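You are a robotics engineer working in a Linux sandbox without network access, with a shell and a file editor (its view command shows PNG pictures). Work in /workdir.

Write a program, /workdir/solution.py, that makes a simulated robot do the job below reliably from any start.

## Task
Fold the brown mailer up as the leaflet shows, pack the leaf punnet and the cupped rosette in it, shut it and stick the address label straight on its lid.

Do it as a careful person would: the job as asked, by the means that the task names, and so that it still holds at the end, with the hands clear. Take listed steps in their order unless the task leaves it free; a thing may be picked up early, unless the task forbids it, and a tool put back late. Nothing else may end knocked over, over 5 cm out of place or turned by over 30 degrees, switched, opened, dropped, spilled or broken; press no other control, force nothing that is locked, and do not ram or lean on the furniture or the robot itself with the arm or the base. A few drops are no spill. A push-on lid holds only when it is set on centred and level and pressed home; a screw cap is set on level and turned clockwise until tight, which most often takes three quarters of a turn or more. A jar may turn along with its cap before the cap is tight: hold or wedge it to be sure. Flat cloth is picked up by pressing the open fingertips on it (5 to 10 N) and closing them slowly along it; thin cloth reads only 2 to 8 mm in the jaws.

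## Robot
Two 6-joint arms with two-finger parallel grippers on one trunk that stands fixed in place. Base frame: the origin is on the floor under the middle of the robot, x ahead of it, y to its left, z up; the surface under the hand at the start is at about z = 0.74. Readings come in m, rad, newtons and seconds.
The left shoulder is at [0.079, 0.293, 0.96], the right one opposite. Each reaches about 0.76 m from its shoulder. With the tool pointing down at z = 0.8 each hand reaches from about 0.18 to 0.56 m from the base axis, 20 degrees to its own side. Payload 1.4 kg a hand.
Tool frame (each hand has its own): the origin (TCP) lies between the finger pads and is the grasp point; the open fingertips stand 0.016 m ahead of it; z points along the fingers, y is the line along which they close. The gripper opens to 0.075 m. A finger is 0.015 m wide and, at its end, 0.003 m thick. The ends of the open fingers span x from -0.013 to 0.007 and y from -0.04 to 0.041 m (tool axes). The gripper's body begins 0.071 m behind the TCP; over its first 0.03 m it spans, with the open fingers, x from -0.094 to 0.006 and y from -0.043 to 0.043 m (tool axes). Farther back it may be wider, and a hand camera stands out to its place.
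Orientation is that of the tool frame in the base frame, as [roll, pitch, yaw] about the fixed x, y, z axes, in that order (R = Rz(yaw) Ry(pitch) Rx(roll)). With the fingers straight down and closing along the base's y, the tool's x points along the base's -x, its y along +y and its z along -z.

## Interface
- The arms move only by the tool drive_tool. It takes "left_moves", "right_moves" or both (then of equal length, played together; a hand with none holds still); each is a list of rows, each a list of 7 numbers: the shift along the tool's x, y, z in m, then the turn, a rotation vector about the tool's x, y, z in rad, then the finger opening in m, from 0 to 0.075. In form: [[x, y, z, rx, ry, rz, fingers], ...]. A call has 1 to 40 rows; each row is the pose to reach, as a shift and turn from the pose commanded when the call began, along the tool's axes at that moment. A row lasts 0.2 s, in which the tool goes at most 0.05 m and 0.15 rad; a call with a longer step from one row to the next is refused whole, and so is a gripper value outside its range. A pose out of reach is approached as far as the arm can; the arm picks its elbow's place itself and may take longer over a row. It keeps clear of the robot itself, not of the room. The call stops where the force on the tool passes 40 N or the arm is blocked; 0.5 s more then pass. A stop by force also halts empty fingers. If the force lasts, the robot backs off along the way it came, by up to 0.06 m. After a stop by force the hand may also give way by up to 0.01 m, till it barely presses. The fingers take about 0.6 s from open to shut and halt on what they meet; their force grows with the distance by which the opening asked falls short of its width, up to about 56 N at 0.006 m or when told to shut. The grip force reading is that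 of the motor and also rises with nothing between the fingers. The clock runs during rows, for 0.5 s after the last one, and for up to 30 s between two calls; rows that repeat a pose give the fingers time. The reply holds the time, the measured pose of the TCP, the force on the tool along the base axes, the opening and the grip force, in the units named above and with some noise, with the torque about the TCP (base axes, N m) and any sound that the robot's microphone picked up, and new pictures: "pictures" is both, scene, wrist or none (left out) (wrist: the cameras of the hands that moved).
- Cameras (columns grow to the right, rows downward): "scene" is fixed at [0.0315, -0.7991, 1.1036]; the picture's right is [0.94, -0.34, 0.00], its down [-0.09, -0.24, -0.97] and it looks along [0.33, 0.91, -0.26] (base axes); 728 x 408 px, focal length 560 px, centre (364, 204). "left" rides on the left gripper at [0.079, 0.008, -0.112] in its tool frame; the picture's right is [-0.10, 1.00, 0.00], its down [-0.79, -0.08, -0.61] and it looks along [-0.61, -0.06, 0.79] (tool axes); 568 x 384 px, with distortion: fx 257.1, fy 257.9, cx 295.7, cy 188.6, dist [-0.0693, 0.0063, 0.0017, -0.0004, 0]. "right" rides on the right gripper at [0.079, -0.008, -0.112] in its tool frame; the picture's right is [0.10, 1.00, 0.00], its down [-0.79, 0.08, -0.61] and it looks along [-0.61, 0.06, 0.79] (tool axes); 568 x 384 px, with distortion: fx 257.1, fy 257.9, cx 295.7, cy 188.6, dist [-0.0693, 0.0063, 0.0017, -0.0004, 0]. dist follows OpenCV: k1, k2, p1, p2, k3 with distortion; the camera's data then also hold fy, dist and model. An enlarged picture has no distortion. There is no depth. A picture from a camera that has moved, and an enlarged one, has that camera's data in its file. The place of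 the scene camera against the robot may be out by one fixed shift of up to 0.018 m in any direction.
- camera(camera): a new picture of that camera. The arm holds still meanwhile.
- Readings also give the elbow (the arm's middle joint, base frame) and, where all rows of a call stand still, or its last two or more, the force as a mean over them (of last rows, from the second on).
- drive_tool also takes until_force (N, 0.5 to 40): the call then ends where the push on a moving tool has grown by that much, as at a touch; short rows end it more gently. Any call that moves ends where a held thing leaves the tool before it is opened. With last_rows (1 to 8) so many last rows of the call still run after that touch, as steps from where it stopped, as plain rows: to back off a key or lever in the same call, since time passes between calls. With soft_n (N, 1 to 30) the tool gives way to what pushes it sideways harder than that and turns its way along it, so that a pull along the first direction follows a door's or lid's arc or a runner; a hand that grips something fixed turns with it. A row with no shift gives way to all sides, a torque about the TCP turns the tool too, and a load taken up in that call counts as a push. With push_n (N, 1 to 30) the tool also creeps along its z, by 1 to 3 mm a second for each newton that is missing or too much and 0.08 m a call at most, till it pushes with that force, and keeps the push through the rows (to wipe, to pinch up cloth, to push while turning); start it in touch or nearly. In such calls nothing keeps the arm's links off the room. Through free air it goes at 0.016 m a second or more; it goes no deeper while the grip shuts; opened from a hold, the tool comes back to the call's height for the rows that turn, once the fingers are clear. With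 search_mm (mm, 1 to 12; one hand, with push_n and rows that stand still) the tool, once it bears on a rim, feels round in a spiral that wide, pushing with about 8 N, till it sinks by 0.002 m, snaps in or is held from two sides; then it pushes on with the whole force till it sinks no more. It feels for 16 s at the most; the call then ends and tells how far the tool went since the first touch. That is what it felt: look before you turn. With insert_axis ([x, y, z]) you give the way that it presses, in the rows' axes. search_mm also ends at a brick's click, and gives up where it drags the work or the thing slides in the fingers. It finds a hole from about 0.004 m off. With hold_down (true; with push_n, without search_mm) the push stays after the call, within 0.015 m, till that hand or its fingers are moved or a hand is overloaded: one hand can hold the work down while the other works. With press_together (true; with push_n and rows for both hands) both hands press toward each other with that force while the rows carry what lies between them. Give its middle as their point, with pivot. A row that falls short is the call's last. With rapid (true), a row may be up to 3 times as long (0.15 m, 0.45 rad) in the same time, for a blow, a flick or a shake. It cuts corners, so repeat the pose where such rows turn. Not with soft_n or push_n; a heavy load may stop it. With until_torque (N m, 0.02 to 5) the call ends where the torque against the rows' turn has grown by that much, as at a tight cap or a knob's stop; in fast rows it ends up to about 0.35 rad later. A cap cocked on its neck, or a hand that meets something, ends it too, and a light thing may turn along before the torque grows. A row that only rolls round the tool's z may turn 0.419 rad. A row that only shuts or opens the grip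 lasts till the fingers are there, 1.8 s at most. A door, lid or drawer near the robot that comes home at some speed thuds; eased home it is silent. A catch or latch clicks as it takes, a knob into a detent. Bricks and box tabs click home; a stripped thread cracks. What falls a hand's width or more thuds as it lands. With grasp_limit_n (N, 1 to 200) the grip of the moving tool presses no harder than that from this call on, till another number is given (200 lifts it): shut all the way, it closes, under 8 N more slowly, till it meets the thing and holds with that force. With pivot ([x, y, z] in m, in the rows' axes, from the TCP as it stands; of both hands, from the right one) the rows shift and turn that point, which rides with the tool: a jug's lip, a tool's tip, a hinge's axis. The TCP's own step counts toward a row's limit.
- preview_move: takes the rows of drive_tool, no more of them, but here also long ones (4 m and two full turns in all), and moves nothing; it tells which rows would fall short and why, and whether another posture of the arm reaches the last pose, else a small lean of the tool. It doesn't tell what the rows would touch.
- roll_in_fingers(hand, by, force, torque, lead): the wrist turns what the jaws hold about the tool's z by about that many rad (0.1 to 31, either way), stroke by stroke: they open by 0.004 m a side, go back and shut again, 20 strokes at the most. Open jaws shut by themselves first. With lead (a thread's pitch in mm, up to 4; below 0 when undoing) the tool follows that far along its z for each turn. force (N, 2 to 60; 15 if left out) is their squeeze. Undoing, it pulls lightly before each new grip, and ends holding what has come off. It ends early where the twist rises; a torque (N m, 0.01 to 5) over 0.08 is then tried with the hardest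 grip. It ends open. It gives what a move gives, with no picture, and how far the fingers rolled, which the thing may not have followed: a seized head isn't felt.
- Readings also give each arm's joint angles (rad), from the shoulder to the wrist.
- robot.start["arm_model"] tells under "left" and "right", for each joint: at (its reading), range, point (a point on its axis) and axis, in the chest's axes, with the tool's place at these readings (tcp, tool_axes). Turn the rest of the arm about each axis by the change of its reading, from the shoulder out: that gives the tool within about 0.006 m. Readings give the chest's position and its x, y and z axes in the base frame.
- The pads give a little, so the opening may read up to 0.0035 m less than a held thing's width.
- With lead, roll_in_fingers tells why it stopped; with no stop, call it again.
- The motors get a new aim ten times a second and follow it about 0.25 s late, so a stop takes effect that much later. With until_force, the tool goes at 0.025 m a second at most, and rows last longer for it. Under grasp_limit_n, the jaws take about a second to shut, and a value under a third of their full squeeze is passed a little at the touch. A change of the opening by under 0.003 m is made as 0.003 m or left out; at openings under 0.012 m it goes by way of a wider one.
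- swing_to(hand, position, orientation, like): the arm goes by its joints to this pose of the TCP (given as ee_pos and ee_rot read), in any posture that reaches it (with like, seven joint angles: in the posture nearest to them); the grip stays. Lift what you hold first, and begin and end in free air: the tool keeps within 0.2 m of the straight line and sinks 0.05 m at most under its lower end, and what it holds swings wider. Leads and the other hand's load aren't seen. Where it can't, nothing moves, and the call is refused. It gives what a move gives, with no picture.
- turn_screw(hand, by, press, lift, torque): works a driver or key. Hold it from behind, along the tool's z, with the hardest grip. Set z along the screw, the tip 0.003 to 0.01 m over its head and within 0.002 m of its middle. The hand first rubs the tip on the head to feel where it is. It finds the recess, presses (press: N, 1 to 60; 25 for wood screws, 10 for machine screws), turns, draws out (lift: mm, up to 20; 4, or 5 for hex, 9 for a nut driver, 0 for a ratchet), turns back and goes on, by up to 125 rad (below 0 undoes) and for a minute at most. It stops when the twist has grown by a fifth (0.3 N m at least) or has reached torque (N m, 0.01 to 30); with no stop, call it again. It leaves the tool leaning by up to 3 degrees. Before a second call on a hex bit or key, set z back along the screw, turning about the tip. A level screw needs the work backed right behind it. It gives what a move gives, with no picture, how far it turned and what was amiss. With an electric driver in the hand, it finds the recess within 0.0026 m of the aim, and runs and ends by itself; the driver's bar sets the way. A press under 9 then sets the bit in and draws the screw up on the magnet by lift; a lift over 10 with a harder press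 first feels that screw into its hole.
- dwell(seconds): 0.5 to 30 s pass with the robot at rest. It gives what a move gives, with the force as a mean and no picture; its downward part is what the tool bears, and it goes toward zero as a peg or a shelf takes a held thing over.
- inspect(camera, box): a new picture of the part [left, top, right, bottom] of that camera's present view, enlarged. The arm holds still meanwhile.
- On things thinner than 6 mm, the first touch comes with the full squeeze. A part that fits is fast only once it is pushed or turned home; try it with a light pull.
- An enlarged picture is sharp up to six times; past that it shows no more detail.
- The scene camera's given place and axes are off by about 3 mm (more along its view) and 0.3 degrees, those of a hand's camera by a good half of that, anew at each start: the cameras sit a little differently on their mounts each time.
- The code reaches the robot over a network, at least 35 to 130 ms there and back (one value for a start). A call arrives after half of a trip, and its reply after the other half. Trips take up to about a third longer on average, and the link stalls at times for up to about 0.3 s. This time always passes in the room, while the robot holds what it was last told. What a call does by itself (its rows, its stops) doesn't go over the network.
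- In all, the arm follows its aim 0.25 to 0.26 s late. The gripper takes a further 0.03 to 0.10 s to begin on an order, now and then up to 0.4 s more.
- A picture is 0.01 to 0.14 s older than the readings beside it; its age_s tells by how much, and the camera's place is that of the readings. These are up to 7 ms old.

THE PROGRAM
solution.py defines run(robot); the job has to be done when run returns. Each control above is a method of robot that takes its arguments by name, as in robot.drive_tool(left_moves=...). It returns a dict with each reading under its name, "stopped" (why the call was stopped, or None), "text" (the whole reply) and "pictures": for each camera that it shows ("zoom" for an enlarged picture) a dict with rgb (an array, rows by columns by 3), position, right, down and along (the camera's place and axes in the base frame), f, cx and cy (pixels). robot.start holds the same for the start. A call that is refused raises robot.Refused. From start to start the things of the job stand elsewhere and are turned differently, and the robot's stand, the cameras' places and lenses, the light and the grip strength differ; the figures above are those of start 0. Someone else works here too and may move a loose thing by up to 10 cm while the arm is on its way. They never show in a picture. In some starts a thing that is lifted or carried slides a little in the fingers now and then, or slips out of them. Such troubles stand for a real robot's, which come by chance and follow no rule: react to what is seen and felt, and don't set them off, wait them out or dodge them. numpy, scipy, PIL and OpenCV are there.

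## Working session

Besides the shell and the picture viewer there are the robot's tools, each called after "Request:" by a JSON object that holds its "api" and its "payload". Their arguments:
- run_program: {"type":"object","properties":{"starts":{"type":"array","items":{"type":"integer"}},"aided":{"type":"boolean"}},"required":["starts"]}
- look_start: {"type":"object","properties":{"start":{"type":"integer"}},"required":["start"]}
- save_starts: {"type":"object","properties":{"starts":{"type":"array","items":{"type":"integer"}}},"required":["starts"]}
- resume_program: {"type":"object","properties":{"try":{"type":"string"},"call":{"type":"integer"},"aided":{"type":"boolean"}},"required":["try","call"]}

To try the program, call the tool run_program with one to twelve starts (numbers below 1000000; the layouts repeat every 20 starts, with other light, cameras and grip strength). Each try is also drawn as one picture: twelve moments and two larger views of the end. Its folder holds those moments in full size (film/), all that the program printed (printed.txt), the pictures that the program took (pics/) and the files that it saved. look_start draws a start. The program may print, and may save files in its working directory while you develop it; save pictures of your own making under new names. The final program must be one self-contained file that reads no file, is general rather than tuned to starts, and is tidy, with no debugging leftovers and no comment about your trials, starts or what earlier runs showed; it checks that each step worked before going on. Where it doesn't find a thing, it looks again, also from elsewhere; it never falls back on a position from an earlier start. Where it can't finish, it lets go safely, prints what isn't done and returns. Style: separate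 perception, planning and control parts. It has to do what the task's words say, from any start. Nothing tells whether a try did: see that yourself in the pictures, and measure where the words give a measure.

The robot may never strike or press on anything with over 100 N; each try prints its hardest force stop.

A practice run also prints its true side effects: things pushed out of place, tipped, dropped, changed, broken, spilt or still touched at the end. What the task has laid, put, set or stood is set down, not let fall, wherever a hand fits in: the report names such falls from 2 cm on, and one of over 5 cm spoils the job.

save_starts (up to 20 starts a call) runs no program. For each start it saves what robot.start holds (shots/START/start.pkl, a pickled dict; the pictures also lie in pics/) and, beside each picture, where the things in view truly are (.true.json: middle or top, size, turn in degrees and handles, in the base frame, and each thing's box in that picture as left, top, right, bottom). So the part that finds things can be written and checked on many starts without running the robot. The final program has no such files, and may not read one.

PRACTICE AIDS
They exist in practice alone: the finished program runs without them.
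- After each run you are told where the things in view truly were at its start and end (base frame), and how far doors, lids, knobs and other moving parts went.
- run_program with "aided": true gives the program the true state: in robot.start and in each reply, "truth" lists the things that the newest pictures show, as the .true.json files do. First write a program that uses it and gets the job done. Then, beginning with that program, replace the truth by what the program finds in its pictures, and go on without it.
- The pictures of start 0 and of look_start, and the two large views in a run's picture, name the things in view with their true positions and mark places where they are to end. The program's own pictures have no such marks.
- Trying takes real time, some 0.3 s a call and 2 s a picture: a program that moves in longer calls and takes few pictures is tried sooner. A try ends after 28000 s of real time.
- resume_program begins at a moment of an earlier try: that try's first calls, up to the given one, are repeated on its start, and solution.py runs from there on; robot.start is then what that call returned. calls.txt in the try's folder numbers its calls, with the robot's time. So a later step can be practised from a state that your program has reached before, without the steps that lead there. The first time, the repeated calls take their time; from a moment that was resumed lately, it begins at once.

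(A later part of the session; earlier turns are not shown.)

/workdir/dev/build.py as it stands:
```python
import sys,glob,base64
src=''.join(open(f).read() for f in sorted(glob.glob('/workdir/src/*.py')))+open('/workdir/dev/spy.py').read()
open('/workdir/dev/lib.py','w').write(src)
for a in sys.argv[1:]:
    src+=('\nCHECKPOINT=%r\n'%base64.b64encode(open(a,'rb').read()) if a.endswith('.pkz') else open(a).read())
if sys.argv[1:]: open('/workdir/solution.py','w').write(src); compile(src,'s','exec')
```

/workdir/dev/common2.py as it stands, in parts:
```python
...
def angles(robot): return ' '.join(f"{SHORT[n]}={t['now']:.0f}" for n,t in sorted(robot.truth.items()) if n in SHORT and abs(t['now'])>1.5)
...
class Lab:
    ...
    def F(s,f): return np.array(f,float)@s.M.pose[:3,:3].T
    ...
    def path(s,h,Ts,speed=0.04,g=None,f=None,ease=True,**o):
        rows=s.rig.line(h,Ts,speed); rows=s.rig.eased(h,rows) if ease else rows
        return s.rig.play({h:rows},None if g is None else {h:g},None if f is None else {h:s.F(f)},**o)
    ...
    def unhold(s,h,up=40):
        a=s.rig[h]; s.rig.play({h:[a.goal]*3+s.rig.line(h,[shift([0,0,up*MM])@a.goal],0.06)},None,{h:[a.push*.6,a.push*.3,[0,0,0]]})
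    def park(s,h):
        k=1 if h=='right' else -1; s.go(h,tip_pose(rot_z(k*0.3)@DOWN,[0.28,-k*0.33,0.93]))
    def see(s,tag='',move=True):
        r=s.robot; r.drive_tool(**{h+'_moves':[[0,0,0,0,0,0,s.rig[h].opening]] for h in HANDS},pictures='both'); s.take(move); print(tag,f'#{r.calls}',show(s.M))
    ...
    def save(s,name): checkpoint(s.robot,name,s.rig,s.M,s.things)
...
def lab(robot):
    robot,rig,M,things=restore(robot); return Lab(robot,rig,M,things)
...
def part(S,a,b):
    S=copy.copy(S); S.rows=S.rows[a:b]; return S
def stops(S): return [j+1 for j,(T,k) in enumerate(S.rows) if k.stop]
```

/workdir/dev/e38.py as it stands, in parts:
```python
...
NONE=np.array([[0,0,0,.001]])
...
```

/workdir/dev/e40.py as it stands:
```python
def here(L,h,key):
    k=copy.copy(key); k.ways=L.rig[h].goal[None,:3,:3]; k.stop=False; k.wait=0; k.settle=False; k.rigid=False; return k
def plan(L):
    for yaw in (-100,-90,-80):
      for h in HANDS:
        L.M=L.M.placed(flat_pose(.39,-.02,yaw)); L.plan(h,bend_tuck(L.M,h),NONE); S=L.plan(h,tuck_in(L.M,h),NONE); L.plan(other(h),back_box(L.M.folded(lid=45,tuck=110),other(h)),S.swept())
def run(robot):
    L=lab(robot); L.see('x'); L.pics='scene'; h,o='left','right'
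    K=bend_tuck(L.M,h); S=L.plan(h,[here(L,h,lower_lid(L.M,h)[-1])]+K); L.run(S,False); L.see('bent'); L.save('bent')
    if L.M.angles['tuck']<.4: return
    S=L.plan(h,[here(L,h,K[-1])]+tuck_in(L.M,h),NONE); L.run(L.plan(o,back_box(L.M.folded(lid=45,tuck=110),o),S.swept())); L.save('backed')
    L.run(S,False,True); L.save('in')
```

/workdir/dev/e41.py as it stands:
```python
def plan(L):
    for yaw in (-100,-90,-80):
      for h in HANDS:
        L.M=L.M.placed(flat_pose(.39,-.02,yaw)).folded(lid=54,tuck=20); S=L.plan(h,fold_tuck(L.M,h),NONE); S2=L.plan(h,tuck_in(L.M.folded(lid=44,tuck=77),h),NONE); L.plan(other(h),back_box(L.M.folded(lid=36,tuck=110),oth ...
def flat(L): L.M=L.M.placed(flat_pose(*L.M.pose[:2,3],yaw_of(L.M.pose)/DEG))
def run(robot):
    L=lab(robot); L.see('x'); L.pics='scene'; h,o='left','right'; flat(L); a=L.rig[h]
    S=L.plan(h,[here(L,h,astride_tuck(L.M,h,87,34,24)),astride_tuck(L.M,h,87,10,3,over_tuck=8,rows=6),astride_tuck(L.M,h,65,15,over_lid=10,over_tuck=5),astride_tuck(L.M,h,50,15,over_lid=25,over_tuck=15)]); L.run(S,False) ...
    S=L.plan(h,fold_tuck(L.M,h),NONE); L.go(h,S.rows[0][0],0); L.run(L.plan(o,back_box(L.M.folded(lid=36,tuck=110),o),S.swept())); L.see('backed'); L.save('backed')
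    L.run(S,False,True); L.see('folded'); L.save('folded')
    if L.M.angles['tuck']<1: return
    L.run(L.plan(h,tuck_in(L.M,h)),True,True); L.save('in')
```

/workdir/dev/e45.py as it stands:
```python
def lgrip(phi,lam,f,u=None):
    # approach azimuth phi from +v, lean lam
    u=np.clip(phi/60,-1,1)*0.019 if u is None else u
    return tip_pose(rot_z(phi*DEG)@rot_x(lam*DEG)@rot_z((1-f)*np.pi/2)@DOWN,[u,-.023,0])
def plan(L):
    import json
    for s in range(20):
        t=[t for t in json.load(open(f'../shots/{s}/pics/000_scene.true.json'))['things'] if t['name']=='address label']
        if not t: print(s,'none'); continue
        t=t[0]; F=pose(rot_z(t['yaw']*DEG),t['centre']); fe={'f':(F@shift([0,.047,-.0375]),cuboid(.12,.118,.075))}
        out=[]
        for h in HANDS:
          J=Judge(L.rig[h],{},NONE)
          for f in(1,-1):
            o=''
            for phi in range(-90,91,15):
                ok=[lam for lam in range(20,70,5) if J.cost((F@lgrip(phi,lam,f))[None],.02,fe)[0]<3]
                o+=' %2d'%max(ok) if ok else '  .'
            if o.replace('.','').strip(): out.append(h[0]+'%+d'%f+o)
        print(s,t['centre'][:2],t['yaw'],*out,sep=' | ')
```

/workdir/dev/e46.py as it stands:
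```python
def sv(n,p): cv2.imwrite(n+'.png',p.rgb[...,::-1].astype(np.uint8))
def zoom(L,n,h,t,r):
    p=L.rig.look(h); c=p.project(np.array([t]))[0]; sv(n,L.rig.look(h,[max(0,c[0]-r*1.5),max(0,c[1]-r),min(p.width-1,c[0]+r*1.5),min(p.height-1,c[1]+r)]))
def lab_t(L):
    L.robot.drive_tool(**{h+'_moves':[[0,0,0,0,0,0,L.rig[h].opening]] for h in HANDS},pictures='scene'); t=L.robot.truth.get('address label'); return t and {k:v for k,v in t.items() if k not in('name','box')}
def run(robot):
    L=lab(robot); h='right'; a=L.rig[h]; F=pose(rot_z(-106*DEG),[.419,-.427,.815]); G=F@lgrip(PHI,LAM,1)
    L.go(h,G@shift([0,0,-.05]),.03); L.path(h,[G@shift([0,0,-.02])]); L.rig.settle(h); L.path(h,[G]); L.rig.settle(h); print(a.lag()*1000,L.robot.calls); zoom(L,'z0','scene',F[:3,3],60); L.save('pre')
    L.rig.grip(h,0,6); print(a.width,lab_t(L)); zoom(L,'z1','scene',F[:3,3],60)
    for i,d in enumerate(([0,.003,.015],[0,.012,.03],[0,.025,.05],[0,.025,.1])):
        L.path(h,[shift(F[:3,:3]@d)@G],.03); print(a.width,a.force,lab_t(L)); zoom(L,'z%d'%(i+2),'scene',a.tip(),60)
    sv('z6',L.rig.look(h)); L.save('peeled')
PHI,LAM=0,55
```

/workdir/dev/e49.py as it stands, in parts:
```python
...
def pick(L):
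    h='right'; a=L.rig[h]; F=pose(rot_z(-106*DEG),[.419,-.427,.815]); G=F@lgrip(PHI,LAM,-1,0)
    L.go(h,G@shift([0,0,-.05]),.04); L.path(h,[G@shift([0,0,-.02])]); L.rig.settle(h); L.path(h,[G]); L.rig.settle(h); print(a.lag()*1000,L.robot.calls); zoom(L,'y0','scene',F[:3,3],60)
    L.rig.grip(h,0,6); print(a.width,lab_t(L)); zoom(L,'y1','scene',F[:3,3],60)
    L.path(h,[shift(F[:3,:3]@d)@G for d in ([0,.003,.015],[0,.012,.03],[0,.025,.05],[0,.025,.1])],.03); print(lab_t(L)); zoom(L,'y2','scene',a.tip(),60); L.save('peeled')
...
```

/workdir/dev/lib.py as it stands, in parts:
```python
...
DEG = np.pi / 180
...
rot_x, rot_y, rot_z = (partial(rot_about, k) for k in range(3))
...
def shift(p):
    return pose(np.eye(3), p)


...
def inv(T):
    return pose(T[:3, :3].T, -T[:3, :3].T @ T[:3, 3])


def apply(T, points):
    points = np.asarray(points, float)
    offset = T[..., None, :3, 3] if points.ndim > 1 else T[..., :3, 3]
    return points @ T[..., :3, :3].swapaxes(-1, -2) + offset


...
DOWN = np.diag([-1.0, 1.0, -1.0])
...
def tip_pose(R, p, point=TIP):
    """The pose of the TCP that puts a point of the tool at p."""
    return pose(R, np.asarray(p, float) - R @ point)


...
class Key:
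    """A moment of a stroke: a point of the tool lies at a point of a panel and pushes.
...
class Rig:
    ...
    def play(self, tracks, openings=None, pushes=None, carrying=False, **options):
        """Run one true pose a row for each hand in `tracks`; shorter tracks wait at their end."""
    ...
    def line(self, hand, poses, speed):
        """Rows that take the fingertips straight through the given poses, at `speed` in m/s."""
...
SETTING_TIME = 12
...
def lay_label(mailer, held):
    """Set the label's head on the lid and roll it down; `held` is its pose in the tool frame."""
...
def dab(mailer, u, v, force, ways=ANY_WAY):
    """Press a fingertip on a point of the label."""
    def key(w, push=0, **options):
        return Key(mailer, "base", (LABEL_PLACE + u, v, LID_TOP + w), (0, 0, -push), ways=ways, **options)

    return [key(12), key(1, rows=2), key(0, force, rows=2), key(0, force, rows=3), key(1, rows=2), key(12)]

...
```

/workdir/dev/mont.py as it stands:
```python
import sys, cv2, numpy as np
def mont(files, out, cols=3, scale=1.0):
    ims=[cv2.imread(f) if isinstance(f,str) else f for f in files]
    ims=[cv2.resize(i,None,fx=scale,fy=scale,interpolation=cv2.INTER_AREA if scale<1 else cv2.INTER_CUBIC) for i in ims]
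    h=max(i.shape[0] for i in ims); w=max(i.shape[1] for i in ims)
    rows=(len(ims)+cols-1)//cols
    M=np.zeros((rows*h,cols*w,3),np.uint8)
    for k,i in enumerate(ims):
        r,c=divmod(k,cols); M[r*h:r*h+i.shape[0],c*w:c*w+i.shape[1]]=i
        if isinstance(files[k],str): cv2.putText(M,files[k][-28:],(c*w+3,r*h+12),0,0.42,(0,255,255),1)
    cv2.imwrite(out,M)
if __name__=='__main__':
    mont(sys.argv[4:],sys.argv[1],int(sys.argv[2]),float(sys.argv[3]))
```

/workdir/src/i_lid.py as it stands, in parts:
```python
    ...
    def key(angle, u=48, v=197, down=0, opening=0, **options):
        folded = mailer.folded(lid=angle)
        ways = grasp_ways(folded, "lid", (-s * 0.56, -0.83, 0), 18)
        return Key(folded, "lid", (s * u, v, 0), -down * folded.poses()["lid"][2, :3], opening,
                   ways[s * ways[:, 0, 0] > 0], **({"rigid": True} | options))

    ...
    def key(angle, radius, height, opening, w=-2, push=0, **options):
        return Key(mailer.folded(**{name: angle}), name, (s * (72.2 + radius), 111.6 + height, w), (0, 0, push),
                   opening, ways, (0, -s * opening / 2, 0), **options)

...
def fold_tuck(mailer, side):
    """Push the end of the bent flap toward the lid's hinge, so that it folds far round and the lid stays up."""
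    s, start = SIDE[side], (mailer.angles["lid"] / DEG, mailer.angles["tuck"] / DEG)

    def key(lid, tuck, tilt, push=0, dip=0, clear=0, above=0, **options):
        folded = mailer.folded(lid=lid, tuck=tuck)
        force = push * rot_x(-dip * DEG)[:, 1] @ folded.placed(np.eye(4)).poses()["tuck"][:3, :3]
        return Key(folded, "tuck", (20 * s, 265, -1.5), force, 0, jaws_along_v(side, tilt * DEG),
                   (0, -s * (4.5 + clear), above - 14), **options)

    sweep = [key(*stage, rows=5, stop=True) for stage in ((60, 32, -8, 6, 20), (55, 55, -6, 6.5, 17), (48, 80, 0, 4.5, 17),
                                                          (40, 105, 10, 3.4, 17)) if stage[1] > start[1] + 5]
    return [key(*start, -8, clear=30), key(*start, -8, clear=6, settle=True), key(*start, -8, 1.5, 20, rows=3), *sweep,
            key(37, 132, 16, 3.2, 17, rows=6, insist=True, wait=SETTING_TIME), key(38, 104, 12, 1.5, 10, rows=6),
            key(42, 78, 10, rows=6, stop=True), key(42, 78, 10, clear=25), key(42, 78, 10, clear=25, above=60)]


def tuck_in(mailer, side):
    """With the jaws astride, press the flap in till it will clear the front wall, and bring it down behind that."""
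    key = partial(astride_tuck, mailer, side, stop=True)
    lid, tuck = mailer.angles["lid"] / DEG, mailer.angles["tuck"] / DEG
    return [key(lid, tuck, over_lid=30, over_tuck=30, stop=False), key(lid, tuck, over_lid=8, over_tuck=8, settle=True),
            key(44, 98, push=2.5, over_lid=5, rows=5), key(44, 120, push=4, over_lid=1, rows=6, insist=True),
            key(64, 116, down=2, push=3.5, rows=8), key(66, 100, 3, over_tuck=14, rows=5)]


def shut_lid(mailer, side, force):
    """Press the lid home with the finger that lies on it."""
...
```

View /workdir/dev/a.png

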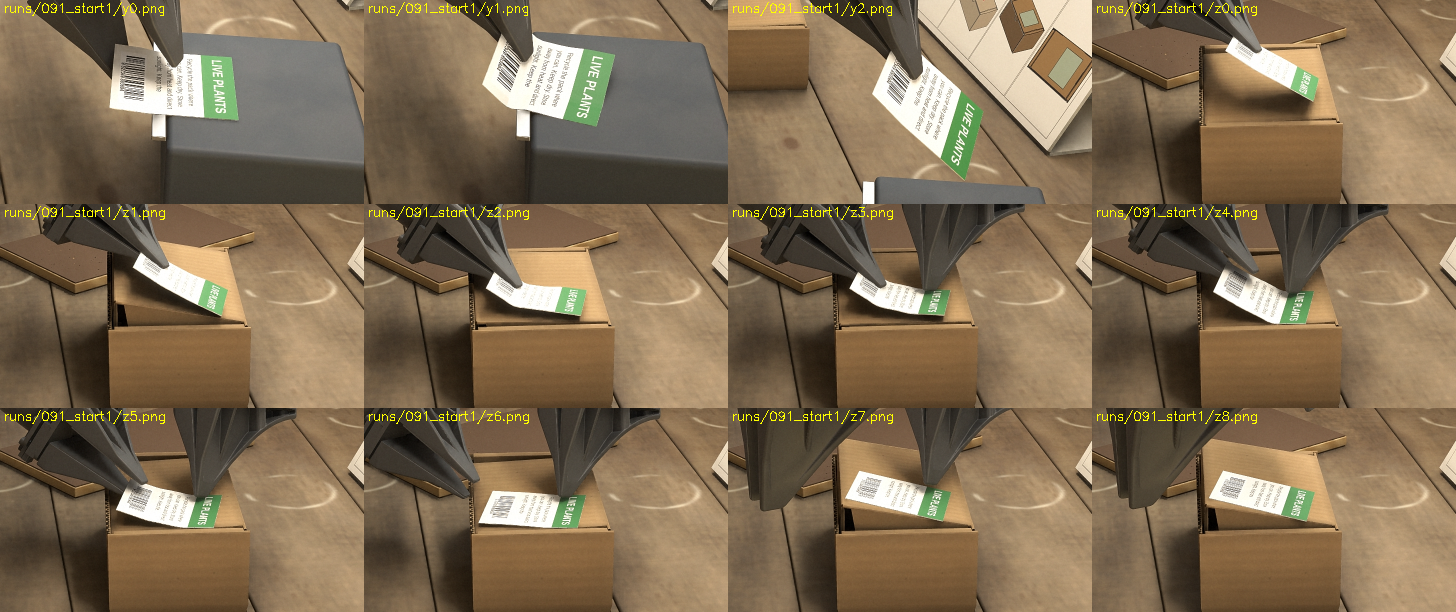

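```bash
cd /workdir/dev; cat > e50.py <<'E'
def run(robot):
    L=lab(robot); o='left'; a=L.rig[o]; L.pics='scene'; L.see('x'); flat(L); L.park('right')
    first=True
    for f in(3,6,9,13,18,24,30):
        K=dab(L.M,-35,-34,f); K[0].point[2]+=.015; K[-1].point[2]+=.015; K[1].rows=5; K[3].stop=True; K[-1].stop=True; K[-1].rows=4
        L.run(L.plan(o,K,None,False),first); first=False
E
python3 build.py ../runs/091_start1/ck_dabbed.pkz common2.py e38.py e41.py e45.py e46.py e50.py
```

```text
(no output)
```

Request:
{"api": "resume_program", "payload": {"try": "091_start1", "call": 557, "aided": true}}

```text
start 1: the program ran to its end; ended at 1306 s after 21 calls; force stops 0; side effects: none; picture: runs/092_start1/film.png
truly, at the start (base frame, m): brown mailer middle [0.282, -0.097, 0.741], turned -84.0 degrees; leaf punnet middle [0.357, 0.23, 0.76], turned -59.0 degrees; brown mailer inside top [0.286, -0.096, 0.743], turned -84.0 degrees; cupped rosette middle [0.442, 0.282, 0.763], turned -59.0 degrees; address label middle [0.419, -0.427, 0.815], turned -106.0 degrees; brown mailer right back ear middle [0.371, -0.189, 0.741], turned to 0.0 degrees (shut 90.0, open 0.0); brown mailer right outer wall middle [0.294, -0.211, 0.741], turned to -0.0 degrees (shut 90.0, open 0.0); brown mailer left inner wall middle [0.264, 0.086, 0.741], turned to -0.0 degrees (shut 90.0, open 0.0); brown mailer right wall top middle [0.298, -0.246, 0.741], turned to -0.0 degrees (shut 90.0, open 0.0); brown mailer left wall top middle [0.267, 0.052, 0.741], turned to -0.0 degrees (shut 90.0, open 0.0); brown mailer back wall middle [0.363, -0.088, 0.741], turned to -0.0 degrees (shut 90.0, open 0.0); brown mailer right inner wall middle [0.301,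 -0.28, 0.741], turned to -0.0 degrees (shut 90.0, open 0.0); brown mailer right lid wing middle [0.45, -0.175, 0.741], turned to 0.0 degrees (shut 90.0, open 0.0); brown mailer left outer wall middle [0.271, 0.018, 0.741], turned to -0.0 degrees (shut 90.0, open 0.0); brown mailer left back ear middle [0.351, 0.012, 0.741], turned to 0.0 degrees (shut 90.0, open 0.0); brown mailer right front ear middle [0.214, -0.206, 0.741], turned to -0.0 degrees (shut 90.0, open 0.0)
truly, at the end (base frame, m): brown mailer middle [0.402, -0.008, 0.741], turned -95.0 degrees; address label middle [0.395, -0.046, 0.804], turned -107.0 degrees; brown mailer lid middle [0.402, -0.008, 0.803], turned to 91.1 degrees (shut 90.0, open 0.0); brown mailer tuck flap middle [0.356, -0.004, 0.773], turned to 88.6 degrees (shut 90.0, open 0.0); brown mailer front wall middle [0.353, -0.004, 0.773], turned to 89.2 degrees (shut 90.0, open 0.0); brown mailer left wall top middle [0.409, 0.072, 0.805], turned to 88.4 degrees (shut 90.0, open 0.0); brown mailer left front ear middle [0.382, 0.074, 0.772], turned to 89.4 degrees (shut 90.0, open 0.0); brown mailer left inner wall middle [0.409, 0.068, 0.774], turned to 90.9 degrees (shut 90.0, open 0.0); brown mailer right wall top middle [0.395, -0.088, 0.804], turned to 94.1 degrees (shut 90.0, open 0.0); brown mailer left outer wall middle [0.41, 0.075, 0.773], turned to 89.6 degrees (shut 90.0, open 0.0); brown mailer back wall middle [0.45, -0.013, 0.773], turned to 91.2 degrees (shut 90.0, open 0.0); brown mailer right lid wing middle [0.397, -0.078, 0.78], turned to 95.7 degrees (shut 90.0, open 0.0); brown mailer right inner wall middle [0.395, -0.084, 0.773], turned to 85.2 degrees (shut 90.0, open 0.0); brown mailer right outer wall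 middle [0.394, -0.091, 0.773], turned to 89.6 degrees (shut 90.0, open 0.0); label feeder middle [0.465, -0.439, 0.777], turned -106.0 degrees; small brown potting board middle [0.4, 0.257, 0.746], turned -59.0 degrees
truly, parts that move: brown mailer right back ear turns from 90 (shut) to 0 (open) degrees: 0 at the start, 0 to 0 on the way, 0 at the end; brown mailer right outer wall turns from 90 (shut) to 0 (open) degrees: -0 at the start, -0 to 89.6 on the way, 89.6 at the end; brown mailer left inner wall turns from 90 (shut) to 0 (open) degrees: -0 at the start, -0 to 90.9 on the way, 90.9 at the end; brown mailer right wall top turns from 90 (shut) to 0 (open) degrees: -0 at the start, -0 to 94.2 on the way, 94.1 at the end; brown mailer left wall top turns from 90 (shut) to 0 (open) degrees: -0 at the start, -0 to 88.5 on the way, 88.4 at the end; brown mailer back wall turns from 90 (shut) to 0 (open) degrees: -0 at the start, -0 to 91.3 on the way, 91.2 at the end; brown mailer right inner wall turns from 90 (shut) to 0 (open) degrees: -0 at the start, -0 to 85.2 on the way, 85.2 at the end; brown mailer right lid wing turns from 90 (shut) to 0 (open) degrees: 0 at the start, 0 to 95.7 on the way, 95.7 at the end
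x #558 F=89 B=91 L=78 T=100 lw=92 rw=96 (402 -8 0 -95.2)
   [-13. -38.  60.] [-10. -34.  64.] [-0.  2.  7.] 0 F=89 B=91 L=92 T=88 lw=92 rw=96 (402 -8 -0 -95.2) 
   [-12. -36.  87.] [-10. -34.  91.] [-1.  0. -2.] 0 F=89 B=91 L=91 T=89 lw=92 rw=96 (402 -8 0 -95.2) 
   [-12. -37.  60.] [-10. -34.  64.] [-1. -1.  9.] 0 F=89 B=91 L=92 T=88 lw=92 rw=96 (402 -8 -0 -95.2) 
   [-12. -37.  86.] [-10. -34.  91.] [ 0.  0. -2.] 0 F=89 B=91 L=91 T=89 lw=92 rw=96 (402 -8 0 -95.2) 
   [-12. -37.  61.] [-10. -34.  64.] [-0.  1. 13.] 0 F=89 B=91 L=92 T=88 lw=92 rw=96 (402 -8 0 -95.1) 
   [-12. -36.  87.] [-10. -34.  91.] [-0.  0. -2.] 0 F=89 B=91 L=91 T=89 lw=92 rw=96 (402 -8 0 -95.2) 
   [-12. -38.  61.] [-10. -34.  64.] [-0.  1. 15.] 0 F=89 B=91 L=92 T=88 lw=92 rw=96 (402 -8 0 -95.1) 
   [-11. -36.  87.] [-10. -34.  91.] [-0. -0. -2.] 0 F=89 B=91 L=91 T=89 lw=92 rw=96 (402 -8 0 -95.2) 
   [-13. -37.  61.] [-10. -34.  64.] [-0.  0. 20.] 0 F=89 B=91 L=92 T=88 lw=92 rw=96 (402 -8 0 -95.2) 
   [-11. -35.  86.] [-10. -34.  91.] [-1. -0. -1.] 0 F=89 B=91 L=91 T=89 lw=92 rw=96 (402 -8 0 -95.2) 
   [-13. -37.  61.] [-10. -34.  64.] [-0.  0. 24.] 0 F=89 B=91 L=92 T=88 lw=92 rw=96 (402 -8 0 -95.2) 
   [-12. -37.  87.] [-10. -34.  91.] [-1. -0. -2.] 0 F=89 B=91 L=91 T=89 lw=92 rw=96 (402 -8 0 -95.2) 
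   [-14. -39.  57.] [-10. -34.  64.] [-0.  1. 30.] 0 F=89 B=91 L=92 T=88 lw=92 rw=96 (402 -8 0 -95.2) 
   [-11. -35.  87.] [-10. -34.  91.] [ 0. -0. -2.] 0 F=89 B=91 L=91 T=89 lw=92 rw=96 (402 -8 0 -95.2)
```

```bash
cd /workdir/dev; cat > e51.py <<'E'
def run(robot):
    L=lab(robot); o='left'; a=L.rig[o]; L.pics='scene'; L.see('x'); flat(L); L.park('right')
    first=True
    for u,v,f in((-35,-34,3),(-35,0,6),(-35,20,6),(-35,36,6),(-35,-34,3),(10,-30,6),(10,-15,6),(10,0,6),(10,15,6),(10,30,6)):
        K=dab(L.M,u,v,f); K[0].point[2]+=.015; K[-1].point[2]+=.015; K[1].rows=5; K[-1].stop=True; K[-1].rows=4
        L.run(L.plan(o,K,None,False),first); first=False
    print(lab_t(L))
E
python3 build.py ../runs/091_start1/ck_dabbed.pkz common2.py e38.py e41.py e45.py e46.py e51.py; grep -n "^#55[1-7]" -A1 ../runs/091_start1/log.txt | cut -c1-150; grep -c . ../runs/091_start1/calls.txt
```

```text
1025:#551 inspect {'camera': 'scene', 'box': 4}
1026-4.53 times; it has an f, cx and cy of its own
1027:#552 drive_tool {'left_moves': 40}
1028-time: 1248.8
--
1048:#553 drive_tool {'left_moves': 27}
1049-time: 1254.8
--
1069:#554 drive_tool {'left_moves': 8}
1070-time: 1257.0
--
1090:#555 drive_tool {'left_moves': 1, 'right_moves': 1, 'pictures': 'scene'}
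1091-time: 1257.8
--
1114:#556 camera {'camera': 'scene'}
1115-taken
1116:#557 inspect {'camera': 'scene', 'box': 4}
1117-4.53 times; it has an f, cx and cy of its own
560
```

Request:
{"api": "resume_program", "payload": {"try": "091_start1", "call": 557, "aided": true}}

```text
start 1: the program ran to its end; ended at 1316 s after 18 calls; force stops 0; side effects: none; picture: runs/093_start1/film.png
truly, at the start (base frame, m): brown mailer middle [0.282, -0.097, 0.741], turned -84.0 degrees; leaf punnet middle [0.357, 0.23, 0.76], turned -59.0 degrees; brown mailer inside top [0.286, -0.096, 0.743], turned -84.0 degrees; cupped rosette middle [0.442, 0.282, 0.763], turned -59.0 degrees; address label middle [0.419, -0.427, 0.815], turned -106.0 degrees; brown mailer right back ear middle [0.371, -0.189, 0.741], turned to 0.0 degrees (shut 90.0, open 0.0); brown mailer right outer wall middle [0.294, -0.211, 0.741], turned to -0.0 degrees (shut 90.0, open 0.0); brown mailer left inner wall middle [0.264, 0.086, 0.741], turned to -0.0 degrees (shut 90.0, open 0.0); brown mailer right wall top middle [0.298, -0.246, 0.741], turned to -0.0 degrees (shut 90.0, open 0.0); brown mailer left wall top middle [0.267, 0.052, 0.741], turned to -0.0 degrees (shut 90.0, open 0.0); brown mailer back wall middle [0.363, -0.088, 0.741], turned to -0.0 degrees (shut 90.0, open 0.0); brown mailer right inner wall middle [0.301, -0.28, 0.741], turned to -0.0 degrees (shut 90.0, open 0.0); brown mailer right lid wing middle [0.45, -0.175, 0.741], turned to 0.0 degrees (shut 90.0, open 0.0); brown mailer left outer wall middle [0.271, 0.018, 0.741], turned to -0.0 degrees (shut 90.0, open 0.0); brown mailer left back ear middle [0.351, 0.012, 0.741], turned to 0.0 degrees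 (shut 90.0, open 0.0); brown mailer right front ear middle [0.214, -0.206, 0.741], turned to -0.0 degrees (shut 90.0, open 0.0)
truly, at the end (base frame, m): brown mailer middle [0.401, -0.007, 0.741], turned -95.0 degrees; leaf punnet middle [0.399, -0.034, 0.751], turned -5.0 degrees; address label middle [0.395, -0.045, 0.816], turned -107.0 degrees; brown mailer lid middle [0.402, -0.007, 0.814], turned to 77.7 degrees (shut 90.0, open 0.0); brown mailer right wall top middle [0.394, -0.087, 0.804], turned to 94.1 degrees (shut 90.0, open 0.0); brown mailer right lid wing middle [0.392, -0.076, 0.791], turned to 95.7 degrees (shut 90.0, open 0.0); brown mailer back wall middle [0.449, -0.012, 0.773], turned to 91.2 degrees (shut 90.0, open 0.0); brown mailer right inner wall middle [0.394, -0.083, 0.773], turned to 85.2 degrees (shut 90.0, open 0.0); brown mailer right outer wall middle [0.393, -0.09, 0.773], turned to 89.6 degrees (shut 90.0, open 0.0); brown mailer tuck flap middle [0.356, -0.003, 0.795], turned to 100.0 degrees (shut 90.0, open 0.0); brown mailer front wall middle [0.352, -0.003, 0.773], turned to 89.4 degrees (shut 90.0, open 0.0); brown mailer left wall top middle [0.409, 0.073, 0.805], turned to 88.4 degrees (shut 90.0, open 0.0); brown mailer left inner wall middle [0.408, 0.069, 0.774], turned to 90.9 degrees (shut 90.0, open 0.0); brown mailer left outer wall middle [0.409, 0.076, 0.773], turned to 89.6 degrees (shut 90.0, open 0.0); brown mailer left front ear middle [0.381, 0.075, 0.772], turned to 89.4 degrees (shut 90.0, open 0.0); label feeder middle [0.465, -0.439, 0.777], turned -106.0 degrees
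truly, parts that move: brown mailer right back ear turns from 90 (shut) to 0 (open) degrees: 0 at the start, 0 to 0 on the way, 0 at the end; brown mailer right outer wall turns from 90 (shut) to 0 (open) degrees: -0 at the start, -0 to 89.6 on the way, 89.6 at the end; brown mailer left inner wall turns from 90 (shut) to 0 (open) degrees: -0 at the start, -0 to 90.9 on the way, 90.9 at the end; brown mailer right wall top turns from 90 (shut) to 0 (open) degrees: -0 at the start, -0 to 94.1 on the way, 94.1 at the end; brown mailer left wall top turns from 90 (shut) to 0 (open) degrees: -0 at the start, -0 to 88.4 on the way, 88.4 at the end; brown mailer back wall turns from 90 (shut) to 0 (open) degrees: -0 at the start, -0 to 91.2 on the way, 91.2 at the end; brown mailer right inner wall turns from 90 (shut) to 0 (open) degrees: -0 at the start, -0 to 85.2 on the way, 85.2 at the end; brown mailer right lid wing turns from 90 (shut) to 0 (open) degrees: 0 at the start, 0 to 95.7 on the way, 95.7 at the end
x #558 F=89 B=91 L=78 T=100 lw=92 rw=96 (402 -8 0 -95.2)
   [ -9. -38.  88.] [-10. -34.  91.] [-0.  0. -1.] 0 F=89 B=91 L=78 T=100 lw=92 rw=96 (402 -8 0 -95.2) 
  !! 566 None ['left hand out of reach, approached as far as the arm can: row 4 (row 4: joint 6 at its end (1 is at the shoulder); short by 0.002 m and 0.122 rad)']
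   [ -7. -32.  94.] [-10.   0.  91.] [ 2.  4. -1.] 0 F=89 B=91 L=78 T=100 lw=92 rw=96 (402 -8 0 -95.2) 
   [ -7.  26. 104.] [-10.  20.  91.] [ 0. -0. -1.] 0 F=89 B=91 L=78 T=100 lw=92 rw=96 (402 -8 0 -95.2) 
   [ -1.  37. 101.] [-10.  36.  91.] [-1.  2. -1.] 0 F=89 B=91 L=79 T=99 lw=92 rw=96 (402 -8 0 -95.2) 
  !! 569 None ['left hand out of reach, approached as far as the arm can: row 4 (row 4: joint 6 at its end (1 is at the shoulder); short by 0.003 m and 0.105 rad)']
   [  0.  26. 112.] [-10. -34.  91.] [3. 2. 0.] 0 F=89 B=91 L=79 T=99 lw=92 rw=96 (402 -8 0 -95.2) 
  !! 570 None ['left hand out of reach, approached as far as the arm can: row 1 (row 1: joint 6 at its end (1 is at the shoulder); short by 0.003 m and 0.14 rad)']
   [  1.  27. 112.] [ 35. -30.  91.] [ 2.  2. -0.] 0 F=89 B=91 L=79 T=99 lw=92 rw=96 (402 -8 0 -95.2) 
   [ 43. -13. 105.] [ 35. -15.  91.] [-1.  0. -2.] 0 F=89 B=91 L=90 T=89 lw=92 rw=96 (401 -7 0 -95.2) 
   [ 39.   6. 103.] [35. -0. 91.] [-0. -0. -2.] 0 F=89 B=91 L=91 T=89 lw=92 rw=96 (401 -7 0 -95.2) 
   [ 41.  17. 104.] [35. 15. 91.] [-0.  0. -2.] 0 F=89 B=91 L=78 T=100 lw=92 rw=96 (401 -7 0 -95.2) 
   [ 38.  33. 104.] [35. 30. 91.] [-0.  1. -2.] 0 F=89 B=91 L=78 T=100 lw=92 rw=96 (401 -7 0 -95.2) 
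{'centre': [0.395, -0.045, 0.816], 'size': [0.062, 0.072, 0.0], 'yaw': -107.0, 'tilt': 11, 'foot_top_z': [0.808, 0.825]}
```

```bash
cd /workdir/dev
python3 - <<'E'
p='../src/i_lid.py'; s=open(p).read()
s=s.replace("key(37, 132, 16, 3.2, 17, rows=6, insist=True, wait=SETTING_TIME), key(38, 104, 12, 1.5, 10, rows=6),\n            key(42, 78, 10, rows=6, stop=True), key(42, 78, 10, clear=25), key(42, 78, 10, clear=25, above=60)]",
"key(37, 130, 16, 2.6, 17, rows=6, insist=True), key(38, 104, 12, 1.5, 10, rows=6),\n            key(44, 66, 10, rows=6, stop=True), key(44, 66, 10, clear=25), key(44, 66, 10, clear=25, above=60)]")
s=s.replace("key(44, 98, push=2.5, over_lid=5, rows=5), key(44, 120, push=4, over_lid=1, rows=6, insist=True),\n            key(64, 116, down=2, push=3.5, rows=8)",
"key(44, 95, push=2, over_lid=5, rows=5), key(44, 118, push=2.5, over_lid=1, rows=6, insist=True),\n            key(64, 114, down=2, push=2.8, rows=8)")
open(p,'w').write(s)
E
cat > e52.py <<'E'
def dabs(L,o,places):
    K=[]
    for u,v,f in places:
        k=dab(L.M,u,v,f); k[0].point[2]+=.012; k[-1].point[2]+=.012; k[1].rows=4; k[-1].stop=True; k[-1].rows=4; K+=k
    L.run(L.plan(o,K,None,False))
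def run(robot):
    L=lab(robot); L.see('x'); L.pics='scene'; flat(L); h,o='left','right'
    S=L.plan(h,fold_tuck(L.M,h),NONE,False); L.run(S,False,True); L.see('folded'); L.save('folded')
    if L.M.angles['tuck']<1.0: return
    K=tuck_in(L.M,h); print([round(k.opening*1000) for k in K]); L.run(L.plan(h,K,None,False),True,True); L.see('in'); L.save('in'); flat(L)
    if L.M.angles['tuck']<1.5: return
    b=L.rig[o]; L.rig.play({o:L.rig.line(o,[shift(L.F([0,.02,0]))@b.goal],.05)},None,{o:[0,0,0]})
    L.run(L.plan(h,[here(L,h,tuck_in(L.M,h)[-1])]+shut_lid(L.M,h,12),NONE,False),False); L.see('up'); L.park(o); flat(L)
    dabs(L,h,((0,15,6),(0,36,6),(0,40,12))); L.park(h); L.robot.dwell(seconds=20); L.see('end'); L.save('parked')
E
python3 build.py ../runs/085_start1/ck_backed.pkz common2.py e38.py e40.py e41.py e52.py
```

```text
(no output)
```

Request:
{"api": "resume_program", "payload": {"try": "085_start1", "call": 444, "aided": true}}

```text
start 1: the program ran to its end; ended at 1162 s after 46 calls; force stops 0; side effects: none; picture: runs/094_start1/film.png
truly, at the start (base frame, m): brown mailer middle [0.282, -0.097, 0.741], turned -84.0 degrees; leaf punnet middle [0.357, 0.23, 0.76], turned -59.0 degrees; brown mailer inside top [0.286, -0.096, 0.743], turned -84.0 degrees; cupped rosette middle [0.442, 0.282, 0.763], turned -59.0 degrees; address label middle [0.419, -0.427, 0.815], turned -106.0 degrees; brown mailer right back ear middle [0.371, -0.189, 0.741], turned to 0.0 degrees (shut 90.0, open 0.0); brown mailer right outer wall middle [0.294, -0.211, 0.741], turned to -0.0 degrees (shut 90.0, open 0.0); brown mailer left inner wall middle [0.264, 0.086, 0.741], turned to -0.0 degrees (shut 90.0, open 0.0); brown mailer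 right wall top middle [0.298, -0.246, 0.741], turned to -0.0 degrees (shut 90.0, open 0.0); brown mailer left wall top middle [0.267, 0.052, 0.741], turned to -0.0 degrees (shut 90.0, open 0.0); brown mailer back wall middle [0.363, -0.088, 0.741], turned to -0.0 degrees (shut 90.0, open 0.0); brown mailer right inner wall middle [0.301, -0.28, 0.741], turned to -0.0 degrees (shut 90.0, open 0.0); brown mailer right lid wing middle [0.45, -0.175, 0.741], turned to 0.0 degrees (shut 90.0, open 0.0); brown mailer left outer wall middle [0.271, 0.018, 0.741], turned to -0.0 degrees (shut 90.0, open 0.0); brown mailer left back ear middle [0.351, 0.012, 0.741], turned to 0.0 degrees (shut 90.0, open 0.0); brown mailer right front ear middle [0.214, -0.206, 0.741], turned to -0.0 degrees (shut 90.0, open 0.0)
truly, at the end (base frame, m): address label middle [0.419, -0.427, 0.815], turned -106.0 degrees; small brown potting board middle [0.4, 0.257, 0.746], turned -59.0 degrees; label feeder middle [0.464, -0.439, 0.777], turned -106.0 degrees; brown mailer right wall top middle [0.389, -0.085, 0.804], turned to 94.2 degrees (shut 90.0, open 0.0); brown mailer right outer wall middle [0.389, -0.089, 0.773], turned to 89.6 degrees (shut 90.0, open 0.0); brown mailer left wall top middle [0.41, 0.074, 0.805], turned to 88.5 degrees (shut 90.0, open 0.0); brown mailer right inner wall middle [0.39, -0.081, 0.773], turned to 85.2 degrees (shut 90.0, open 0.0); brown mailer right lid wing middle [0.393, -0.075, 0.78], turned to 95.7 degrees (shut 90.0, open 0.0); brown mailer left outer wall middle [0.411, 0.077, 0.773], turned to 89.6 degrees (shut 90.0, open 0.0); brown mailer left inner wall middle [0.41, 0.07, 0.774], turned to 90.9 degrees (shut 90.0, open 0.0); brown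 mailer lid middle [0.4, -0.006, 0.802], turned to 91.5 degrees (shut 90.0, open 0.0); brown mailer front wall middle [0.351, 0.001, 0.773], turned to 89.3 degrees (shut 90.0, open 0.0); brown mailer tuck flap middle [0.354, 0.0, 0.772], turned to 88.1 degrees (shut 90.0, open 0.0); brown mailer back wall middle [0.448, -0.012, 0.773], turned to 91.1 degrees (shut 90.0, open 0.0)
truly, parts that move: brown mailer right back ear turns from 90 (shut) to 0 (open) degrees: 0 at the start, 0 to 89.4 on the way, 89.4 at the end; brown mailer right outer wall turns from 90 (shut) to 0 (open) degrees: -0 at the start, -0 to 89.6 on the way, 89.6 at the end; brown mailer left inner wall turns from 90 (shut) to 0 (open) degrees: -0 at the start, -0 to 90.9 on the way, 90.9 at the end; brown mailer right wall top turns from 90 (shut) to 0 (open) degrees: -0 at the start, -0 to 94.2 on the way, 94.2 at the end; brown mailer left wall top turns from 90 (shut) to 0 (open) degrees: -0 at the start, -0 to 88.5 on the way, 88.5 at the end; brown mailer back wall turns from 90 (shut) to 0 (open) degrees: -0 at the start, -0 to 91.2 on the way, 91.1 at the end; brown mailer right inner wall turns from 90 (shut) to 0 (open) degrees: -0 at the start, -0 to 85.2 on the way, 85.2 at the end; brown mailer right lid wing turns from 90 (shut) to 0 (open) degrees: 0 at the start, 0 to 96.5 on the way, 95.7 at the end
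00.3)
   [-20. -83. 140.] [-20. -83. 140.] [-1.  0.  2.] 0 F=91 B=90 L=54 T=14 lw=92 rw=96 (427 -17 0 -100.3) [-22.  54.  53.]
   [-23. -94. 109.] [-20. -92. 108.] [-0. -5.  3.] 0 F=91 B=90 L=60 T=32 lw=92 rw=96 (426 -17 0 -100.3) [-23.  54.  53.]
   [-22. -88.  97.] [-20. -85.  97.] [ 1. -4.  2.] 0 F=91 B=90 L=57 T=53 lw=92 rw=96 (426 -17 0 -100.4) [-23.  54.  53.]
   [-21. -56.  92.] [-20. -69.  90.] [2. 2. 0.] 0 F=91 B=90 L=39 T=105 lw=92 rw=96 (419 -16 1 -100.5) [-22.  47.  52.]
   [-22. -43.  88.] [-20. -47.  87.] [ 1.  1. -1.] 0 F=91 B=90 L=38 T=119 lw=92 rw=96 (417 -16 2 -101.1) tilt u-0 v2 [-22.  47.  52.]
    short -6 2.486392365503892
   [-23. -22.  81.] [-20. -23.  81.] [ 1. -3.  2.] 0 F=91 B=90 L=40 T=140 lw=92 rw=96 (417 -13 3 -103.3) tilt u0 v3 [-22.  48.  52.]
   [-19. -73. 111.] [-20. -73. 111.] [-0.  2. -1.] 0 F=91 B=90 L=41 T=75 lw=92 rw=96 (421 -17 0 -100.5) [-22.  50.  53.]
folded #458 F=91 B=90 L=43 T=73 lw=92 rw=96 (421 -17 0 -100.5)
checkpoint folded call 458
[92, 66, 55, 41, 42, 57]
   [-20.  15. 116.] [-20.  14. 114.] [-0. -1. -1.] 66 F=91 B=90 L=43 T=73 lw=92 rw=96 (421 -17 0 -100.5) [-23.  56.  54.]
   [-20. -45. 101.] [-20. -43. 102.] [1. 2. 0.] 55 F=91 B=90 L=54 T=92 lw=92 rw=96 (422 -17 0 -101.1) [-24.  56.  54.]
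    short 1 2.60946892461955
   [-21. -33.  95.] [-20. -30.  94.] [-0.  0.  1.] 41 F=91 B=90 L=54 T=120 lw=92 rw=96 (422 -17 0 -101.7) [-24.  57.  54.]
   [-20. -42.  62.] [-20. -39.  65.] [ 0. -3.  2.] 41 F=91 B=90 L=76 T=113 lw=92 rw=96 (423 -17 0 -101.7) [-24.  57.  54.]
   [-25.  -3.  85.] [-20.  -7.  89.] [-1. -2.  1.] 57 F=89 B=90 L=72 T=102 lw=92 rw=96 (414 -12 1 -100.4) [-23.  58.  54.]
in #470 F=89 B=90 L=72 T=102 lw=92 rw=96 (411 -11 2 -99.7) tilt u0 v-2
checkpoint in call 470
   [-23.  -8.  66.] [-20. -15.  68.] [-1. -3.  5.] 57 F=89 B=91 L=92 T=88 lw=92 rw=96 (400 -6 0 -97.5) 
   [-23.  -7.  65.] [-20. -16.  64.] [-2. -3.  6.] 57 F=89 B=91 L=92 T=88 lw=92 rw=96 (400 -6 0 -97.5) 
   [-23.  -7.  65.] [-20. -16.  64.] [-1. -3. 12.] 57 F=89 B=91 L=92 T=88 lw=92 rw=96 (400 -6 0 -97.5) 
up #476 F=89 B=91 L=92 T=88 lw=92 rw=96 (400 -5 0 -97.5)
   [25. 16. 86.] [25. 15. 88.] [-0.  0. -1.] 0 F=89 B=91 L=92 T=88 lw=92 rw=96 (400 -5 0 -97.5) 
   [25. 37. 84.] [25. 36. 88.] [-0. -0. -2.] 0 F=89 B=91 L=92 T=88 lw=92 rw=96 (400 -6 0 -97.5) 
   [24. 40. 85.] [25. 40. 88.] [-0. -1. -2.] 0 F=89 B=91 L=92 T=88 lw=92 rw=96 (400 -6 0 -97.5) 
end #490 F=89 B=91 L=92 T=88 lw=92 rw=96 (400 -6 0 -97.5)
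checkpoint parked call 490
```

```bash
cd /workdir/dev
cat > e53.py <<'E'
PHI,LAM=0,50
def run(robot):
    L=lab(robot); h,o='right','left'; a=L.rig[h]; L.pics='scene'; flat(L); pick(L)
    held=inv(tip_pose(rot_z(PHI*DEG)@rot_x(np.pi/2)@rot_z(np.pi)@DOWN,[0,-.023,0]))
    def z(n): print(n,lab_t(L)); zoom(L,n,'scene',apply(L.M.pose,[.02,0,.07]),45)
    S=L.plan(h,lay_label(L.M,held),NONE); n=stops(S)
    if S.cost>100: return
    L.run(part(S,0,n[0])); z('z0'); L.run(part(S,n[0],n[1]),False); z('z1'); L.run(part(S,n[1],None),False); z('z2')
    K=dab(L.M,0,22,6); D=L.plan(o,[Key(L.M,'base',(15,25,100))]+K[:4]); L.run(D); z('z3'); L.save('laid')
    T=a.goal; low=lambda g,d: shift(L.F(d))@T@shift([0,np.sign(T[2,1])*g/2,0])
    L.rig.play({h:[low(.004*k,[0,0,0]) for k in(1,2,3,3,3)]},{h:[.004,.008,.012,.012,.012]}); z('z4')
    L.path(h,[low(.012,[0,-.035,0.004])],.02); z('z5'); L.path(h,[low(.012,[0.03,-.04,0.02]),low(.012,[0.12,-.04,0.06])]); L.park(h)
    K=[here(L,o,K[3])]+K[4:]+sum([dab(L.M,0,v,6) for v in(8,-6,-18,-30,31)],[]); L.run(L.plan(o,K),False); L.unhold(o,60); z('z6'); L.save('dabbed'); L.park(o); L.see('end')
    zoom(L,'z7','scene',apply(L.M.pose,[.025,0,.064]),25)
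E
python3 build.py ../runs/094_start1/ck_parked.pkz common2.py e38.py e40.py e41.py e45.py e46.py e49.py e53.py
```

```text
(no output)
```

Request:
{"api": "resume_program", "payload": {"try": "094_start1", "call": 490, "aided": true}}

```text
start 1: the program ran to its end; ended at 1271 s after 71 calls; force stops 0; side effects: none; picture: runs/095_start1/film.png
truly, at the start (base frame, m): brown mailer middle [0.282, -0.097, 0.741], turned -84.0 degrees; leaf punnet middle [0.357, 0.23, 0.76], turned -59.0 degrees; brown mailer inside top [0.286, -0.096, 0.743], turned -84.0 degrees; cupped rosette middle [0.442, 0.282, 0.763], turned -59.0 degrees; address label middle [0.419, -0.427, 0.815], turned -106.0 degrees; brown mailer right back ear middle [0.371, -0.189, 0.741], turned to 0.0 degrees (shut 90.0, open 0.0); brown mailer right outer wall middle [0.294, -0.211, 0.741], turned to -0.0 degrees (shut 90.0, open 0.0); brown mailer left inner wall middle [0.264, 0.086, 0.741], turned to -0.0 degrees (shut 90.0, open 0.0); brown mailer right wall top middle [0.298, -0.246, 0.741], turned to -0.0 degrees (shut 90.0, open 0.0); brown mailer left wall top middle [0.267, 0.052, 0.741], turned to -0.0 degrees (shut 90.0, open 0.0); brown mailer back wall middle [0.363, -0.088, 0.741], turned to -0.0 degrees (shut 90.0, open 0.0); brown mailer right inner wall middle [0.301, -0.28, 0.741], turned to -0.0 degrees (shut 90.0, open 0.0); brown mailer right lid wing middle [0.45, -0.175, 0.741], turned to 0.0 degrees (shut 90.0, open 0.0); brown mailer left outer wall middle [0.271, 0.018, 0.741], turned to -0.0 degrees (shut 90.0, open 0.0); brown mailer left back ear middle [0.351, 0.012, 0.741], turned to 0.0 degrees (shut 90.0, open 0.0); brown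 mailer right front ear middle [0.214, -0.206, 0.741], turned to -0.0 degrees (shut 90.0, open 0.0)
truly, at the end (base frame, m): address label middle [0.391, -0.037, 0.804], turned -98.0 degrees; small brown potting board middle [0.4, 0.257, 0.746], turned -59.0 degrees; label feeder middle [0.464, -0.439, 0.777], turned -106.0 degrees; brown mailer right wall top middle [0.389, -0.086, 0.804], turned to 94.1 degrees (shut 90.0, open 0.0); brown mailer right outer wall middle [0.388, -0.089, 0.773], turned to 89.6 degrees (shut 90.0, open 0.0); brown mailer right inner wall middle [0.389, -0.082, 0.773], turned to 85.2 degrees (shut 90.0, open 0.0); brown mailer right lid wing middle [0.392, -0.075, 0.779], turned to 95.7 degrees (shut 90.0, open 0.0); brown mailer left wall top middle [0.41, 0.073, 0.805], turned to 88.4 degrees (shut 90.0, open 0.0); brown mailer left outer wall middle [0.41, 0.077, 0.773], turned to 89.6 degrees (shut 90.0, open 0.0); brown mailer left inner wall middle [0.41, 0.07, 0.774], turned to 90.9 degrees (shut 90.0, open 0.0); brown mailer lid middle [0.4, -0.006, 0.802], turned to 91.5 degrees (shut 90.0, open 0.0); brown mailer front wall middle [0.35, 0.001, 0.773], turned to 89.2 degrees (shut 90.0, open 0.0); brown mailer tuck flap middle [0.353, 0.0, 0.772], turned to 88.1 degrees (shut 90.0, open 0.0); brown mailer back wall middle [0.447, -0.013, 0.773], turned to 91.2 degrees (shut 90.0, open 0.0)
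truly, parts that move: brown mailer right back ear turns from 90 (shut) to 0 (open) degrees: 0 at the start, 0 to 0 on the way, 0 at the end; brown mailer right outer wall turns from 90 (shut) to 0 (open) degrees: -0 at the start, -0 to 89.6 on the way, 89.6 at the end; brown mailer left inner wall turns from 90 (shut) to 0 (open) degrees: -0 at the start, -0 to 90.9 on the way, 90.9 at the end; brown mailer right wall top turns from 90 (shut) to 0 (open) degrees: -0 at the start, -0 to 94.2 on the way, 94.1 at the end; brown mailer left wall top turns from 90 (shut) to 0 (open) degrees: -0 at the start, -0 to 88.5 on the way, 88.4 at the end; brown mailer back wall turns from 90 (shut) to 0 (open) degrees: -0 at the start, -0 to 91.2 on the way, 91.2 at the end; brown mailer right inner wall turns from 90 (shut) to 0 (open) degrees: -0 at the start, -0 to 85.2 on the way, 85.2 at the end; brown mailer right lid wing turns from 90 (shut) to 0 (open) degrees: 0 at the start, 0 to 96.5 on the way, 95.7 at the end
[ 0.29  0.01 -1.1 ] 502
0.0003 {'centre': [0.421, -0.427, 0.823], 'size': [0.062, 0.072, 0.0], 'yaw': -106.0, 'tilt': 1, 'foot_top_z': [0.815, 0.832]}
{'centre': [0.44, -0.433, 0.907], 'size': [0.062, 0.072, 0.0], 'yaw': -106.0, 'tilt': 39, 'foot_top_z': [0.883, 0.93]}
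checkpoint peeled call 512
 plan 1.2 16 rows (180,270,57) (180,270,57) (180,270,57) (180,270,57) (180,270,57) (180,270,57) {}
   [ 27. -14. 102.] [ 25. -13. 103.] [ 0. -0.  1.] 0 F=89 B=91 L=92 T=88 lw=92 rw=96 (400 -6 0 -97.5) 
z0 {'centre': [0.396, -0.037, 0.831], 'size': [0.062, 0.072, 0.0], 'yaw': -97.0, 'tilt': 38, 'foot_top_z': [0.808, 0.853]}
   [ 26. -14.  94.] [ 25. -13.  95.] [ 0. -1.  2.] 0 F=89 B=91 L=92 T=88 lw=92 rw=96 (400 -6 0 -97.5) 
z1 {'centre': [0.398, -0.036, 0.825], 'size': [0.062, 0.072, 0.0], 'yaw': -97.0, 'tilt': 38, 'foot_top_z': [0.805, 0.846]}
   [ 27. -22.  70.] [ 25. -22.  70.] [-0.  0.  1.] 0 F=89 B=91 L=91 T=88 lw=92 rw=96 (400 -6 0 -97.5) 
z2 {'centre': [0.394, -0.037, 0.813], 'size': [0.062, 0.072, 0.0], 'yaw': -98.0, 'tilt': 4, 'foot_top_z': [0.805, 0.821]}
 plan 0.2 11 rows (150,190,13) (150,190,13) (150,190,13) (150,190,13) (150,190,13) (150,190,13) {}
z3 {'centre': [0.393, -0.037, 0.812], 'size': [0.062, 0.072, 0.0], 'yaw': -98.0, 'tilt': 6, 'foot_top_z': [0.804, 0.821]}
checkpoint laid call 537
z4 {'centre': [0.393, -0.037, 0.812], 'size': [0.062, 0.072, 0.0], 'yaw': -98.0, 'tilt': 2, 'foot_top_z': [0.804, 0.82]}
z5 {'centre': [0.391, -0.037, 0.805], 'size': [0.062, 0.072, 0.0], 'yaw': -98.0, 'tilt': 2, 'foot_top_z': [0.804, 0.806]}
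 plan 0.7 70 rows (150,190,13) (150,190,13) (150,190,13) (150,190,13) (149,220,13) (150,242,17) {}
z6 {'centre': [0.391, -0.037, 0.804], 'size': [0.062, 0.072, 0.0], 'yaw': -98.0, 'tilt': 3, 'foot_top_z': [0.802, 0.806]}
checkpoint dabbed call 555
end #559 F=89 B=91 L=92 T=88 lw=92 rw=96 (399 -6 0 -97.5)
```

```bash
cd /workdir; python3 dev/mont.py dev/a.png 4 0.5 runs/095_start1/y[0-2].png runs/095_start1/z[0-8].png
```

```text
(no output)
```

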